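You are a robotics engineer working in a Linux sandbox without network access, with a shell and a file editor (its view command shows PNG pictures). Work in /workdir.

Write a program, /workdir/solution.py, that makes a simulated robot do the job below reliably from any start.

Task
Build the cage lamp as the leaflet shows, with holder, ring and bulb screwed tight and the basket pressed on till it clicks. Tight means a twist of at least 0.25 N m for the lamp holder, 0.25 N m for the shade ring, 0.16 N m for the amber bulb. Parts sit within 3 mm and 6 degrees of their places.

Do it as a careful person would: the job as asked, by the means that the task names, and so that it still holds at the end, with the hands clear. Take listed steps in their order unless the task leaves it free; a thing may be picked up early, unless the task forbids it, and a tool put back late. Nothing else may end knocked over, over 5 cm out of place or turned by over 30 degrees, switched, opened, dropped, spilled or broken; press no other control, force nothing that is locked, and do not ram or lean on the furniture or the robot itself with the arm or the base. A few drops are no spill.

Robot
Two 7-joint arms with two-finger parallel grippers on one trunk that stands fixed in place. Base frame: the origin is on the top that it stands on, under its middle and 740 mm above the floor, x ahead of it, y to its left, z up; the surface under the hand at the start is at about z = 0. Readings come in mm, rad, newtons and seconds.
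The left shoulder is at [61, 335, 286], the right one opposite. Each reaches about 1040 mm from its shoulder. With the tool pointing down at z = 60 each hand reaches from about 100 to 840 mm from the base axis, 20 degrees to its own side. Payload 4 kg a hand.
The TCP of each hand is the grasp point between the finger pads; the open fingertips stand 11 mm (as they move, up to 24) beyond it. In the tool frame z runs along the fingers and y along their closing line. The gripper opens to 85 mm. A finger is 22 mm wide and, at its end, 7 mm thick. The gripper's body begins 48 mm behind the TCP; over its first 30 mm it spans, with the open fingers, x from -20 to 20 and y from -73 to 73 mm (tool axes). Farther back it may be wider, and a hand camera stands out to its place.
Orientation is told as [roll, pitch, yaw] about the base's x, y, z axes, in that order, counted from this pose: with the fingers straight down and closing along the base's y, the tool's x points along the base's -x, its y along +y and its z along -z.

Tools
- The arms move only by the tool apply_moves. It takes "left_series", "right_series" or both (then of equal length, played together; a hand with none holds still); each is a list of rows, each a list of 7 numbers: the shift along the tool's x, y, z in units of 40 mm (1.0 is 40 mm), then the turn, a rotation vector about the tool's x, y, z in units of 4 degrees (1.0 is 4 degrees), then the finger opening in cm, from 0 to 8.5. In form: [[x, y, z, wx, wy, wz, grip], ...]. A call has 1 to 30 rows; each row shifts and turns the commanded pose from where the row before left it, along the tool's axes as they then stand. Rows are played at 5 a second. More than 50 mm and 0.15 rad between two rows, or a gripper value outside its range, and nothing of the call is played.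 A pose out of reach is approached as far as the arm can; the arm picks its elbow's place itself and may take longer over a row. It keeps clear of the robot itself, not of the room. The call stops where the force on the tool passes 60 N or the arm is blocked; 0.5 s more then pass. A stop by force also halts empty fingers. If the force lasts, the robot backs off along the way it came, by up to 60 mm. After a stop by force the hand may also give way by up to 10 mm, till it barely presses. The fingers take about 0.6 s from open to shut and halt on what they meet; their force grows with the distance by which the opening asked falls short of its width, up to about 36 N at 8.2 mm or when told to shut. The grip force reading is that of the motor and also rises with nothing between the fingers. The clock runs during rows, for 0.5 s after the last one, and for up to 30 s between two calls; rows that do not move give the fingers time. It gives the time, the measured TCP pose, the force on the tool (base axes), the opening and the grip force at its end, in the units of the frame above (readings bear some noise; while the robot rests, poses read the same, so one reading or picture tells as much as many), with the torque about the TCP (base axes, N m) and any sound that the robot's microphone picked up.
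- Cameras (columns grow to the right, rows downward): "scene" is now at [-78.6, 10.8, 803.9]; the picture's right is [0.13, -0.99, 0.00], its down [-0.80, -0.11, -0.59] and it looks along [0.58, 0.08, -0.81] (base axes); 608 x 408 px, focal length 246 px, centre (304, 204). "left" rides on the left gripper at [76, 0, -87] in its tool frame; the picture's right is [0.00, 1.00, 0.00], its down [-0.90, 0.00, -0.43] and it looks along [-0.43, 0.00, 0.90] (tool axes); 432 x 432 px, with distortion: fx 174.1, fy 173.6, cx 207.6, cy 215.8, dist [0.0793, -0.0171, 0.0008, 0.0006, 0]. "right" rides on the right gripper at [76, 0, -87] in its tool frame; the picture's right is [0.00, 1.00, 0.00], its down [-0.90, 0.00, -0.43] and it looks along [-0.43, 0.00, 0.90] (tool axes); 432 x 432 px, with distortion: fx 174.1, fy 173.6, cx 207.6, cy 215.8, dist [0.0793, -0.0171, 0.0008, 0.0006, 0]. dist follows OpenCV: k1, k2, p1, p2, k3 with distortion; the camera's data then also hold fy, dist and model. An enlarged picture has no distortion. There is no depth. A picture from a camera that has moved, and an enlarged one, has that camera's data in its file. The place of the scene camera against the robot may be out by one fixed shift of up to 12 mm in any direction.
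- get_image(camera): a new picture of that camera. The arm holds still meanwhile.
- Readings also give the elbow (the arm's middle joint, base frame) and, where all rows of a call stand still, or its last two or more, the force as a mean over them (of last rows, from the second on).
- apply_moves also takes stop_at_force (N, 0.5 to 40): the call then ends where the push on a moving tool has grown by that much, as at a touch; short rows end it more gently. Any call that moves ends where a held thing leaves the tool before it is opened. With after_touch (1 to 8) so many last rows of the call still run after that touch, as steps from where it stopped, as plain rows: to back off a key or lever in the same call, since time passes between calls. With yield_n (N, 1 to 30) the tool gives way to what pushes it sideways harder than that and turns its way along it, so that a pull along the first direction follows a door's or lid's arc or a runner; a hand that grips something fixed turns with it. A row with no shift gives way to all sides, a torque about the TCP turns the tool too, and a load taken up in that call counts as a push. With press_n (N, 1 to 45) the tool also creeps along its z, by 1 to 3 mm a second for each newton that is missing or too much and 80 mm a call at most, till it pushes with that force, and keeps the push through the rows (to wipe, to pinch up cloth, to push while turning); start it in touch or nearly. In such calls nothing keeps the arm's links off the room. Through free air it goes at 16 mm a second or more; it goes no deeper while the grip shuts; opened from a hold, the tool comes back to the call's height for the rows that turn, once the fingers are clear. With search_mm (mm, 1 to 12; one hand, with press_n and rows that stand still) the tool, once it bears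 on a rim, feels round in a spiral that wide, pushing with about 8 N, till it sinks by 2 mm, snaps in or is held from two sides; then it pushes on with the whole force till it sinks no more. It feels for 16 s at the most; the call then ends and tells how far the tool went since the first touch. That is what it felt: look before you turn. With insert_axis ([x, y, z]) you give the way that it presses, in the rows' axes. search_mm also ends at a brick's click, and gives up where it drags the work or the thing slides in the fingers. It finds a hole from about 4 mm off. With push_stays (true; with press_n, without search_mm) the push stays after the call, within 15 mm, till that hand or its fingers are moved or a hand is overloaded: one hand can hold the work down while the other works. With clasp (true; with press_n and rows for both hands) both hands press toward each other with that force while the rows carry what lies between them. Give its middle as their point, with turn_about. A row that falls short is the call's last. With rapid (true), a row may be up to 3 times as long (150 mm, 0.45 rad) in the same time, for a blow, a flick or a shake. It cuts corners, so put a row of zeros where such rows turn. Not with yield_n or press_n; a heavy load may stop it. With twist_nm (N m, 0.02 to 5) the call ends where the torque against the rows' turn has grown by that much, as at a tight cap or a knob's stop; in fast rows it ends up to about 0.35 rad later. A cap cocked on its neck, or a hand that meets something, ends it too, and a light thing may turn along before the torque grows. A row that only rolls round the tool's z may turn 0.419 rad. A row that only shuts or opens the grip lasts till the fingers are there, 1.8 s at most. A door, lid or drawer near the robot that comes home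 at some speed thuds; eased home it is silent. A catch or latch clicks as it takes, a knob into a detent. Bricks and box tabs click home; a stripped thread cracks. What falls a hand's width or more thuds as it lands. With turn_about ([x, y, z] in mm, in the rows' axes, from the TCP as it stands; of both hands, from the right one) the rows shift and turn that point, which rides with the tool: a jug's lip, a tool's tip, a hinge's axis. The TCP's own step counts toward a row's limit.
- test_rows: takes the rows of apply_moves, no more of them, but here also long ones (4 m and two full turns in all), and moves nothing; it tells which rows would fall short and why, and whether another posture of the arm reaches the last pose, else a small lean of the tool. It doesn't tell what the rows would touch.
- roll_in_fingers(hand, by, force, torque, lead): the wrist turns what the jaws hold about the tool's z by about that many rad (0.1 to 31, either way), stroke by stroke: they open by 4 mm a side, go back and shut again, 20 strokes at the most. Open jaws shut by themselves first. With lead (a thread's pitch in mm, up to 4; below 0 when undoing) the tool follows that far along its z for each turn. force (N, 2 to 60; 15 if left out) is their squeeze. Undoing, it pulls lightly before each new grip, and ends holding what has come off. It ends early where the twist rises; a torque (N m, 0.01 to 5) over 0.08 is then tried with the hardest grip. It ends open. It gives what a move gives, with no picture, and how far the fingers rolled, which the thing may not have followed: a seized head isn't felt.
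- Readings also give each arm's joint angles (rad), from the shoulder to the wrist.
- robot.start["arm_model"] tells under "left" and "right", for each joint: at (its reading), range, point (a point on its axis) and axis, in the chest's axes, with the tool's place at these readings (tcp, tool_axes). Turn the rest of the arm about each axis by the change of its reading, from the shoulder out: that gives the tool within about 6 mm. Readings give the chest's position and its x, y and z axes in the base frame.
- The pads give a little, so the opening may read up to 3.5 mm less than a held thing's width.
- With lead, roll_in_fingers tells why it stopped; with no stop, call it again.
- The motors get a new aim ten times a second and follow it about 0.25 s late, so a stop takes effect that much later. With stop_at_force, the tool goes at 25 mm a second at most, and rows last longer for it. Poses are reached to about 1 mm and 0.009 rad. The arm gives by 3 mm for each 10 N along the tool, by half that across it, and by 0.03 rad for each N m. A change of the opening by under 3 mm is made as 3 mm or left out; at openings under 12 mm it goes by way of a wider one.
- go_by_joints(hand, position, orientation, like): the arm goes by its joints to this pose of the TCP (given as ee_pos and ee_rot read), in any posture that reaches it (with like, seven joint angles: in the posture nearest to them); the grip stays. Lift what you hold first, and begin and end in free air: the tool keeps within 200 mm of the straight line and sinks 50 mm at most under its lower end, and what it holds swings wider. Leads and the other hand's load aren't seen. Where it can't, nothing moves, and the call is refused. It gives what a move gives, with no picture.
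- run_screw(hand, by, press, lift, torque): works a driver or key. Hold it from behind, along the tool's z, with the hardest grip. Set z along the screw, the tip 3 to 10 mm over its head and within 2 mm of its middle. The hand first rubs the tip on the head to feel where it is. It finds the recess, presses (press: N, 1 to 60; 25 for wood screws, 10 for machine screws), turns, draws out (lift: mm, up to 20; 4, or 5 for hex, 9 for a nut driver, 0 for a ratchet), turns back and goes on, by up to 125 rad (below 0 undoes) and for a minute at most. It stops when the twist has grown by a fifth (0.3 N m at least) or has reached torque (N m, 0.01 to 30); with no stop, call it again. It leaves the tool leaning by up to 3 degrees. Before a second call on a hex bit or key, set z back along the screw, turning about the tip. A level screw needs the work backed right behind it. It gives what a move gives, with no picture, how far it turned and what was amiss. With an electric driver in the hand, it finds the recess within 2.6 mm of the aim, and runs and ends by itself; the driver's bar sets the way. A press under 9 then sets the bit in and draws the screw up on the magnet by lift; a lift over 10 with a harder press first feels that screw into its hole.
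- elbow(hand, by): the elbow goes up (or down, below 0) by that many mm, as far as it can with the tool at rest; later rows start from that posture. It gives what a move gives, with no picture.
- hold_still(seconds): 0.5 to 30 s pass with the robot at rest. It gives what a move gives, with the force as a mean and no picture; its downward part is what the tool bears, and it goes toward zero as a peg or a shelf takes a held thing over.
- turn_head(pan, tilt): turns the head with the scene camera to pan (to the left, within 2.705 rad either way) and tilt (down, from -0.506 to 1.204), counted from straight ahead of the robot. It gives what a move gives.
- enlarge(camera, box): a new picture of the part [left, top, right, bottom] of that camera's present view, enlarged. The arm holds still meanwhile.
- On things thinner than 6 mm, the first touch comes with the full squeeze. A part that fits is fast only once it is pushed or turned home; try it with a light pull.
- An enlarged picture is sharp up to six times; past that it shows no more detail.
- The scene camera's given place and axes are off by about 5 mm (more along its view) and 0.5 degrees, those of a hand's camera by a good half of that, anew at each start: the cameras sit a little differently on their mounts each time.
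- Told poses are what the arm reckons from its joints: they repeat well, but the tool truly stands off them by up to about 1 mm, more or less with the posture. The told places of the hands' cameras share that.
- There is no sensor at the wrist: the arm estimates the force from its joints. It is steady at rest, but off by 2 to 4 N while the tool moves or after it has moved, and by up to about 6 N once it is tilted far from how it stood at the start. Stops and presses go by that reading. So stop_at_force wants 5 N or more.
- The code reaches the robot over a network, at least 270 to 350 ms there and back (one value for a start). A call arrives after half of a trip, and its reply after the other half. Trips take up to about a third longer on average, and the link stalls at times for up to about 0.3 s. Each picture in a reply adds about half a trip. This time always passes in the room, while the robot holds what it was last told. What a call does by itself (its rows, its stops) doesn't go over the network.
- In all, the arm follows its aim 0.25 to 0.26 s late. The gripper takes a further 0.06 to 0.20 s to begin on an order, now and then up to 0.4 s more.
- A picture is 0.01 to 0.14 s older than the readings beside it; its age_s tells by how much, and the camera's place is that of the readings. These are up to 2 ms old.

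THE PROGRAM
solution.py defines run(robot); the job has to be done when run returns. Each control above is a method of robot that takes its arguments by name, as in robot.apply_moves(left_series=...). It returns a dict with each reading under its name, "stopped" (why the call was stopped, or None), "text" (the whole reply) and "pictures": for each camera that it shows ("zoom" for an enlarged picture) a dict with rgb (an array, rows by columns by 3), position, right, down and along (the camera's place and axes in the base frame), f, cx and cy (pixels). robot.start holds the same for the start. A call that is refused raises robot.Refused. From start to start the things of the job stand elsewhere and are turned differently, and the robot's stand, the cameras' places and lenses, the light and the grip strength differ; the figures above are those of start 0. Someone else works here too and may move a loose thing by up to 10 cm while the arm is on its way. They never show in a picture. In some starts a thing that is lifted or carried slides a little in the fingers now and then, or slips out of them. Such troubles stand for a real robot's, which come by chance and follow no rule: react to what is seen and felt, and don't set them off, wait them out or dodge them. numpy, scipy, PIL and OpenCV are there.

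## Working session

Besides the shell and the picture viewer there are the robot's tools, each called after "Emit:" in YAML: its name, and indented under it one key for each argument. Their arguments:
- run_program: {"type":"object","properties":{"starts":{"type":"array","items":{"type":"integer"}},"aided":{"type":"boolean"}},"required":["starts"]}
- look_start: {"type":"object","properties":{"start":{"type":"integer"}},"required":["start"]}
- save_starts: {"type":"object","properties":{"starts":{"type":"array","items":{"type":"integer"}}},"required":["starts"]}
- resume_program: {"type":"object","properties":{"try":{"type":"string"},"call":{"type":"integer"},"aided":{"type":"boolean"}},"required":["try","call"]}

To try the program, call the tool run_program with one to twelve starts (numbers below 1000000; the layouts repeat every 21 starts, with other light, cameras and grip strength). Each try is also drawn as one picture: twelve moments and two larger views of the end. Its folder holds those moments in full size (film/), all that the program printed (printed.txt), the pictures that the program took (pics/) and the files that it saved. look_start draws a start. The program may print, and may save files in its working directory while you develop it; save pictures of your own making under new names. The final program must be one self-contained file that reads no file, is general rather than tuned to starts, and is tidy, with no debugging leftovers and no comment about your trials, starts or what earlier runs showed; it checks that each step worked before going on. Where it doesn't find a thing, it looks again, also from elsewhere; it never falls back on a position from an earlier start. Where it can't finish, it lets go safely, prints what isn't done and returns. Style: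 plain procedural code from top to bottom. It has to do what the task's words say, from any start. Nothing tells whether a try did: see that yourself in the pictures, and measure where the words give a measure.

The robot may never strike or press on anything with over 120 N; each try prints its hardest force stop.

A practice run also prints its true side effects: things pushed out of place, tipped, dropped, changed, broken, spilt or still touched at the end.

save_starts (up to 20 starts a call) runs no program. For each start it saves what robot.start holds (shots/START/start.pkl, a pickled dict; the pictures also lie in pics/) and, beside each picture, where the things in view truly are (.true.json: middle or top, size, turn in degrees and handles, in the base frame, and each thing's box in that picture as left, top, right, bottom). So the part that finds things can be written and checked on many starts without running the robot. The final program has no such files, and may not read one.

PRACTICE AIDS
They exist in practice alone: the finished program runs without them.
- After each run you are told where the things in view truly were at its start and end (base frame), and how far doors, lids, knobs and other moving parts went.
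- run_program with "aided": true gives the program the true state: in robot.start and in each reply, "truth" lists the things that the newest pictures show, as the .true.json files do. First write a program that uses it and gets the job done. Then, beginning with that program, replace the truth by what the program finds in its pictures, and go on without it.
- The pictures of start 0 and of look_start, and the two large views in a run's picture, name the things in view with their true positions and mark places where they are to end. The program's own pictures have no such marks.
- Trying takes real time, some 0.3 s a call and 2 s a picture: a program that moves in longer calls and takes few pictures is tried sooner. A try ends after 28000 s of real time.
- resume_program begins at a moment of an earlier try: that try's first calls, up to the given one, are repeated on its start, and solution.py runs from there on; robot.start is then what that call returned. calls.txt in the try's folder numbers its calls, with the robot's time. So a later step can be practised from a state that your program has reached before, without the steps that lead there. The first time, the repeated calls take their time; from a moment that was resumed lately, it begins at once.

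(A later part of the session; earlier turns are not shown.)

Emit:
resume_program:
  try: "017_start0"
  call: 195
  aided: true

```text
start 0: the program ran to its end; ended at 432 s after 51 calls; force stops 0; side effects: cl holder is still touched; picture: runs/020_start0/film.png
truly, at the start (base frame, mm): lamp base middle [460.0, 22.0, 45.0], turned -64.0 degrees; brass stem middle [647.0, -128.0, 27.0], turned 69.0 degrees; holder cup middle [630.0, -211.0, 21.0], turned 99.0 degrees; cage crown middle [461.0, -259.0, 30.0], turned 84.0 degrees; lamp holder middle [644.0, -328.0, 38.0], turned 93.0 degrees; shade ring middle [635.0, 251.0, 16.0], turned 116.0 degrees; amber bulb middle [622.0, 317.0, 32.0], turned -95.0 degrees; cage basket middle [450.0, 303.0, 61.0], turned -32.0 degrees; cage lamp leaflet middle [188.0, 27.0, 133.0], turned 93.0 degrees; lamp stem board middle [498.0, -242.0, 11.0], turned 93.0 degrees; lamp bulb board middle [512.0, 330.0, 14.0], turned 89.0 degrees
truly, at the end (base frame, mm): lamp base middle [525.0, 90.0, 45.0], turned -65.0 degrees; holder cup middle [526.0, 89.0, 89.0], turned 108.0 degrees; cage crown middle [461.0, -259.0, 30.0], turned 84.0 degrees; lamp holder middle [525.0, 90.0, 111.0], turned 72.0 degrees; shade ring middle [635.0, 251.0, 16.0], turned 116.0 degrees; amber bulb middle [622.0, 317.0, 32.0], turned -95.0 degrees; cage basket middle [450.0, 303.0, 61.0], turned -32.0 degrees; lamp bulb board middle [512.0, 330.0, 14.0], turned 89.0 degrees; cage lamp leaflet middle [188.0, 27.0, 133.0], turned 93.0 degrees; lamp stem board middle [498.0, -242.0, 11.0], turned 93.0 degrees
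TRUE crown [461.0, -259.0, 30.0] y84.0 t0 TRUE ring [635.0, 251.0, 16.0] y116.0 t0
7 139.8 -2.0 Fz 16.8 Mz 0.67 w 38.0 None None []      TRUE lamp [525.0, 90.0, 45.0] y-65.0 t0 TRUE holder [525.0, 90.0, 111.0] y75.0 t0 TRUE crown [461.0, -259.0, 30.0] y84.0 t0 TRUE ring [635.0, 251.0, 16.0] y116.0 t0
7 139.6 -5.1 Fz 15.4 Mz 0.74 w 38.4 None None []      TRUE lamp [525.0, 90.0, 45.0] y-65.0 t0 TRUE holder [525.0, 90.0, 111.0] y74.0 t0 TRUE crown [461.0, -259.0, 30.0] y84.0 t0 TRUE ring [635.0, 251.0, 16.0] y116.0 t0
7 139.4 -7.9 Fz 15.1 Mz 0.54 w 38.4 None None []      TRUE lamp [525.0, 90.0, 45.0] y-65.0 t0 TRUE holder [525.0, 90.0, 111.0] y74.0 t0 TRUE crown [461.0, -259.0, 30.0] y84.0 t0 TRUE ring [635.0, 251.0, 16.0] y116.0 t0
9 138.8 -11.4 Fz 26.8 Mz 0.43 w 38.9 None None []      TRUE lamp [525.0, 90.0, 45.0] y-65.0 t0 TRUE holder [525.0, 90.0, 111.0] y73.0 t0 TRUE crown [461.0, -259.0, 30.0] y84.0 t0 TRUE ring [635.0, 251.0, 16.0] y116.0 t0
9 138.4 -14.3 Fz 26.2 Mz 0.37 w 38.9 None None []      TRUE lamp [525.0, 90.0, 45.0] y-65.0 t0 TRUE holder [525.0, 90.0, 111.0] y73.0 t0 TRUE crown [461.0, -259.0, 30.0] y84.0 t0 TRUE ring [635.0, 251.0, 16.0] y116.0 t0
9 138.4 -17.2 Fz 27.0 Mz 0.33 w 38.9 None None []      TRUE lamp [525.0, 90.0, 45.0] y-65.0 t0 TRUE holder [525.0, 90.0, 111.0] y73.0 t0 TRUE crown [461.0, -259.0, 30.0] y84.0 t0 TRUE ring [635.0, 251.0, 16.0] y116.0 t0
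9 138.3 -19.8 Fz 27.0 Mz 0.66 w 38.9 None None []      TRUE lamp [525.0, 90.0, 45.0] y-65.0 t0 TRUE holder [525.0, 90.0, 111.0] y73.0 t0 TRUE crown [461.0, -259.0, 30.0] y84.0 t0 TRUE ring [635.0, 251.0, 16.0] y116.0 t0
9 138.3 -22.3 Fz 25.9 Mz 0.66 w 38.9 None None []      TRUE lamp [525.0, 90.0, 45.0] y-65.0 t0 TRUE holder [525.0, 90.0, 111.0] y73.0 t0 TRUE crown [461.0, -259.0, 30.0] y84.0 t0 TRUE ring [635.0, 251.0, 16.0] y116.0 t0
9 137.9 -26.2 Fz 24.1 Mz 0.12 w 38.4 None None []      TRUE lamp [525.0, 90.0, 45.0] y-65.0 t0 TRUE holder [525.0, 90.0, 111.0] y72.0 t0 TRUE crown [461.0, -259.0, 30.0] y84.0 t0 TRUE ring [635.0, 251.0, 16.0] y116.0 t0
9 137.0 -28.6 Fz 22.5 Mz 0.14 w 38.4 None None []      TRUE lamp [525.0, 90.0, 45.0] y-65.0 t0 TRUE holder [525.0, 90.0, 111.0] y72.0 t0 TRUE crown [461.0, -259.0, 30.0] y84.0 t0 TRUE ring [635.0, 251.0, 16.0] y116.0 t0
9 136.2 -31.1 Fz 21.9 Mz 0.72 w 38.4 None None []      TRUE lamp [525.0, 90.0, 45.0] y-65.0 t0 TRUE holder [525.0, 90.0, 111.0] y72.0 t0 TRUE crown [461.0, -259.0, 30.0] y84.0 t0 TRUE ring [635.0, 251.0, 16.0] y116.0 t0
```

Emit:
resume_program:
  try: "017_start0"
  call: 302
  aided: true

```text
start 0: the program ran to its end; ended at 628 s after 51 calls; force stops 0; side effects: cl crown is still touched; cl ring is still touched; picture: runs/021_start0/film.png
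truly, at the start (base frame, mm): lamp base middle [460.0, 22.0, 45.0], turned -64.0 degrees; brass stem middle [647.0, -128.0, 27.0], turned 69.0 degrees; holder cup middle [630.0, -211.0, 21.0], turned 99.0 degrees; cage crown middle [461.0, -259.0, 30.0], turned 84.0 degrees; lamp holder middle [644.0, -328.0, 38.0], turned 93.0 degrees; shade ring middle [635.0, 251.0, 16.0], turned 116.0 degrees; amber bulb middle [622.0, 317.0, 32.0], turned -95.0 degrees; cage basket middle [450.0, 303.0, 61.0], turned -32.0 degrees; cage lamp leaflet middle [188.0, 27.0, 133.0], turned 93.0 degrees; lamp stem board middle [498.0, -242.0, 11.0], turned 93.0 degrees; lamp bulb board middle [512.0, 330.0, 14.0], turned 89.0 degrees
truly, at the end (base frame, mm): lamp base middle [526.0, 90.0, 45.0], turned -61.0 degrees; holder cup middle [527.0, 90.0, 89.0], turned 112.0 degrees; cage crown middle [527.0, 91.0, 133.0], turned 79.0 degrees; lamp holder middle [526.0, 90.0, 111.0], turned 59.0 degrees; shade ring middle [526.0, 90.0, 121.0], turned 62.0 degrees; amber bulb middle [622.0, 317.0, 32.0], turned -95.0 degrees; cage basket middle [450.0, 303.0, 61.0], turned -32.0 degrees; lamp bulb board middle [512.0, 330.0, 14.0], turned 89.0 degrees; cage lamp leaflet middle [188.0, 27.0, 133.0], turned 93.0 degrees; lamp stem board middle [498.0, -242.0, 11.0], turned 93.0 degrees
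r [526.0, 90.0, 111.0] y75.0 t0 TRUE crown [527.0, 91.0, 133.0] y101.0 t0 TRUE ring [526.0, 90.0, 121.0] y85.0 t0
7 135.7 97.5 Fz 18.2 Mz 0.79 w 52.0 None None []      TRUE lamp [526.0, 90.0, 45.0] y-61.0 t0 TRUE holder [526.0, 90.0, 111.0] y73.0 t0 TRUE crown [527.0, 91.0, 133.0] y99.0 t0 TRUE ring [526.0, 90.0, 121.0] y82.0 t0
7 135.8 95.0 Fz 17.8 Mz 1.1 w 52.0 None None []      TRUE lamp [526.0, 90.0, 45.0] y-61.0 t0 TRUE holder [526.0, 90.0, 111.0] y72.0 t0 TRUE crown [527.0, 91.0, 133.0] y97.0 t0 TRUE ring [526.0, 90.0, 121.0] y80.0 t0
7 135.8 92.4 Fz 19.7 Mz 1.22 w 52.4 None None []      TRUE lamp [526.0, 90.0, 45.0] y-61.0 t0 TRUE holder [526.0, 90.0, 111.0] y70.0 t0 TRUE crown [527.0, 91.0, 133.0] y95.0 t0 TRUE ring [526.0, 90.0, 121.0] y78.0 t0
9 135.6 89.6 Fz 33.0 Mz 1.15 w 52.4 None None []      TRUE lamp [526.0, 90.0, 45.0] y-61.0 t0 TRUE holder [526.0, 90.0, 111.0] y68.0 t0 TRUE crown [527.0, 91.0, 133.0] y92.0 t0 TRUE ring [526.0, 90.0, 121.0] y76.0 t0
9 135.6 86.8 Fz 32.8 Mz 1.19 w 52.4 None None []      TRUE lamp [526.0, 90.0, 45.0] y-61.0 t0 TRUE holder [526.0, 90.0, 111.0] y66.0 t0 TRUE crown [527.0, 91.0, 133.0] y90.0 t0 TRUE ring [526.0, 90.0, 121.0] y73.0 t0
9 135.6 84.2 Fz 32.1 Mz 1.23 w 52.4 None None []      TRUE lamp [526.0, 90.0, 45.0] y-61.0 t0 TRUE holder [526.0, 90.0, 111.0] y64.0 t0 TRUE crown [527.0, 91.0, 133.0] y87.0 t0 TRUE ring [526.0, 90.0, 121.0] y70.0 t0
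9 135.6 81.4 Fz 33.3 Mz 1.37 w 52.4 None None []      TRUE lamp [526.0, 90.0, 45.0] y-61.0 t0 TRUE holder [526.0, 90.0, 111.0] y63.0 t0 TRUE crown [527.0, 91.0, 133.0] y84.0 t0 TRUE ring [526.0, 90.0, 121.0] y67.0 t0
9 135.7 78.9 Fz 34.2 Mz 1.65 w 52.4 None None []      TRUE lamp [526.0, 90.0, 45.0] y-61.0 t0 TRUE holder [526.0, 90.0, 111.0] y61.0 t0 TRUE crown [527.0, 91.0, 133.0] y82.0 t0 TRUE ring [526.0, 90.0, 121.0] y65.0 t0
9 135.5 75.0 Fz 35.2 Mz 0.91 w 52.9 None None []      TRUE lamp [526.0, 90.0, 45.0] y-61.0 t0 TRUE holder [526.0, 90.0, 111.0] y60.0 t0 TRUE crown [527.0, 91.0, 133.0] y81.0 t0 TRUE ring [526.0, 90.0, 121.0] y64.0 t0
9 135.4 72.1 Fz 35.0 Mz 1.13 w 53.1 None None []      TRUE lamp [526.0, 90.0, 45.0] y-61.0 t0 TRUE holder [526.0, 90.0, 111.0] y60.0 t0 TRUE crown [527.0, 91.0, 133.0] y80.0 t0 TRUE ring [526.0, 90.0, 121.0] y63.0 t0
9 135.4 70.7 Fz 32.6 Mz 1.43 w 53.1 None None []      TRUE lamp [526.0, 90.0, 45.0] y-61.0 t0 TRUE holder [526.0, 90.0, 111.0] y59.0 t0 TRUE crown [527.0, 91.0, 133.0] y79.0 t0 TRUE ring [526.0, 90.0, 121.0] y62.0 t0
```

```bash
cd /workdir; for r in 020 021; do sed -E 's/None None \[\] +//; s/TRUE ([a-z]+) \[[^]]*\] y([-0-9.]+) t[0-9]+/\1 \2/g' runs/${r}_start0/printed.txt; echo; done
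```

```text
0 145.5 35.1 Fz 13.3 Mz 0.54 w 37.5 lamp -65.0 holder 81.0 crown 84.0 ring 116.0
0 145.4 32.1 Fz 14.0 Mz 0.64 w 38.0 lamp -65.0 holder 79.0 crown 84.0 ring 116.0
0 145.2 29.1 Fz 14.0 Mz 0.66 w 38.0 lamp -65.0 holder 77.0 crown 84.0 ring 116.0
0 144.6 26.2 Fz 10.4 Mz 0.61 w 38.4 lamp -65.0 holder 77.0 crown 84.0 ring 116.0
0 144.1 23.4 Fz 9.3 Mz 0.49 w 38.9 lamp -65.0 holder 76.0 crown 84.0 ring 116.0
0 143.6 20.4 Fz 7.8 Mz 0.49 w 38.9 lamp -65.0 holder 76.0 crown 84.0 ring 116.0
0 143.0 17.4 Fz 9.1 Mz 0.42 w 38.9 lamp -65.0 holder 76.0 crown 84.0 ring 116.0
0 142.6 14.4 Fz 9.3 Mz 0.31 w 38.9 lamp -65.0 holder 76.0 crown 84.0 ring 116.0
7 141.0 11.5 Fz 16.7 Mz 0.11 w 38.9 lamp -65.0 holder 76.0 crown 84.0 ring 116.0
7 140.2 8.2 Fz 15.9 Mz 0.14 w 38.4 lamp -65.0 holder 76.0 crown 84.0 ring 116.0
7 139.7 5.5 Fz 14.7 Mz 0.24 w 38.4 lamp -65.0 holder 76.0 crown 84.0 ring 116.0
7 139.7 2.7 Fz 14.4 Mz 0.15 w 38.0 lamp -65.0 holder 76.0 crown 84.0 ring 116.0
7 139.7 0.3 Fz 16.2 Mz 0.48 w 37.5 lamp -65.0 holder 76.0 crown 84.0 ring 116.0
7 139.8 -2.0 Fz 16.8 Mz 0.67 w 38.0 lamp -65.0 holder 75.0 crown 84.0 ring 116.0
7 139.6 -5.1 Fz 15.4 Mz 0.74 w 38.4 lamp -65.0 holder 74.0 crown 84.0 ring 116.0
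7 139.4 -7.9 Fz 15.1 Mz 0.54 w 38.4 lamp -65.0 holder 74.0 crown 84.0 ring 116.0
9 138.8 -11.4 Fz 26.8 Mz 0.43 w 38.9 lamp -65.0 holder 73.0 crown 84.0 ring 116.0
9 138.4 -14.3 Fz 26.2 Mz 0.37 w 38.9 lamp -65.0 holder 73.0 crown 84.0 ring 116.0
9 138.4 -17.2 Fz 27.0 Mz 0.33 w 38.9 lamp -65.0 holder 73.0 crown 84.0 ring 116.0
9 138.3 -19.8 Fz 27.0 Mz 0.66 w 38.9 lamp -65.0 holder 73.0 crown 84.0 ring 116.0
9 138.3 -22.3 Fz 25.9 Mz 0.66 w 38.9 lamp -65.0 holder 73.0 crown 84.0 ring 116.0
9 137.9 -26.2 Fz 24.1 Mz 0.12 w 38.4 lamp -65.0 holder 72.0 crown 84.0 ring 116.0
9 137.0 -28.6 Fz 22.5 Mz 0.14 w 38.4 lamp -65.0 holder 72.0 crown 84.0 ring 116.0
9 136.2 -31.1 Fz 21.9 Mz 0.72 w 38.4 lamp -65.0 holder 72.0 crown 84.0 ring 116.0

0 139.0 134.2 Fz 12.8 Mz 0.63 w 52.9 lamp -61.0 holder 80.0 crown 107.0 ring 92.0
0 137.9 131.6 Fz 10.8 Mz 0.7 w 53.1 lamp -61.0 holder 80.0 crown 107.0 ring 91.0
0 137.0 128.5 Fz 10.4 Mz 0.58 w 53.6 lamp -61.0 holder 79.0 crown 107.0 ring 91.0
0 136.3 125.4 Fz 8.6 Mz 0.57 w 53.6 lamp -61.0 holder 79.0 crown 106.0 ring 90.0
0 136.2 122.8 Fz 8.3 Mz 0.42 w 54.1 lamp -61.0 holder 79.0 crown 106.0 ring 90.0
0 136.2 119.7 Fz 4.5 Mz 0.29 w 54.1 lamp -61.0 holder 79.0 crown 106.0 ring 90.0
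0 136.2 116.7 Fz 4.4 Mz 0.45 w 54.1 lamp -61.0 holder 78.0 crown 106.0 ring 90.0
0 136.3 113.5 Fz 6.1 Mz 0.4 w 53.6 lamp -61.0 holder 78.0 crown 106.0 ring 89.0
7 136.0 110.6 Fz 19.8 Mz 0.21 w 53.1 lamp -61.0 holder 78.0 crown 106.0 ring 89.0
7 136.1 107.4 Fz 18.6 Mz 0.13 w 52.9 lamp -61.0 holder 78.0 crown 105.0 ring 89.0
7 135.9 104.8 Fz 18.0 Mz 0.24 w 52.4 lamp -61.0 holder 78.0 crown 105.0 ring 89.0
7 135.8 103.0 Fz 20.0 Mz 0.67 w 52.0 lamp -61.0 holder 77.0 crown 104.0 ring 88.0
7 135.8 100.4 Fz 19.2 Mz 0.79 w 52.0 lamp -61.0 holder 75.0 crown 101.0 ring 85.0
7 135.7 97.5 Fz 18.2 Mz 0.79 w 52.0 lamp -61.0 holder 73.0 crown 99.0 ring 82.0
7 135.8 95.0 Fz 17.8 Mz 1.1 w 52.0 lamp -61.0 holder 72.0 crown 97.0 ring 80.0
7 135.8 92.4 Fz 19.7 Mz 1.22 w 52.4 lamp -61.0 holder 70.0 crown 95.0 ring 78.0
9 135.6 89.6 Fz 33.0 Mz 1.15 w 52.4 lamp -61.0 holder 68.0 crown 92.0 ring 76.0
9 135.6 86.8 Fz 32.8 Mz 1.19 w 52.4 lamp -61.0 holder 66.0 crown 90.0 ring 73.0
9 135.6 84.2 Fz 32.1 Mz 1.23 w 52.4 lamp -61.0 holder 64.0 crown 87.0 ring 70.0
9 135.6 81.4 Fz 33.3 Mz 1.37 w 52.4 lamp -61.0 holder 63.0 crown 84.0 ring 67.0
9 135.7 78.9 Fz 34.2 Mz 1.65 w 52.4 lamp -61.0 holder 61.0 crown 82.0 ring 65.0
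9 135.5 75.0 Fz 35.2 Mz 0.91 w 52.9 lamp -61.0 holder 60.0 crown 81.0 ring 64.0
9 135.4 72.1 Fz 35.0 Mz 1.13 w 53.1 lamp -61.0 holder 60.0 crown 80.0 ring 63.0
9 135.4 70.7 Fz 32.6 Mz 1.43 w 53.1 lamp -61.0 holder 59.0 crown 79.0 ring 62.0
```

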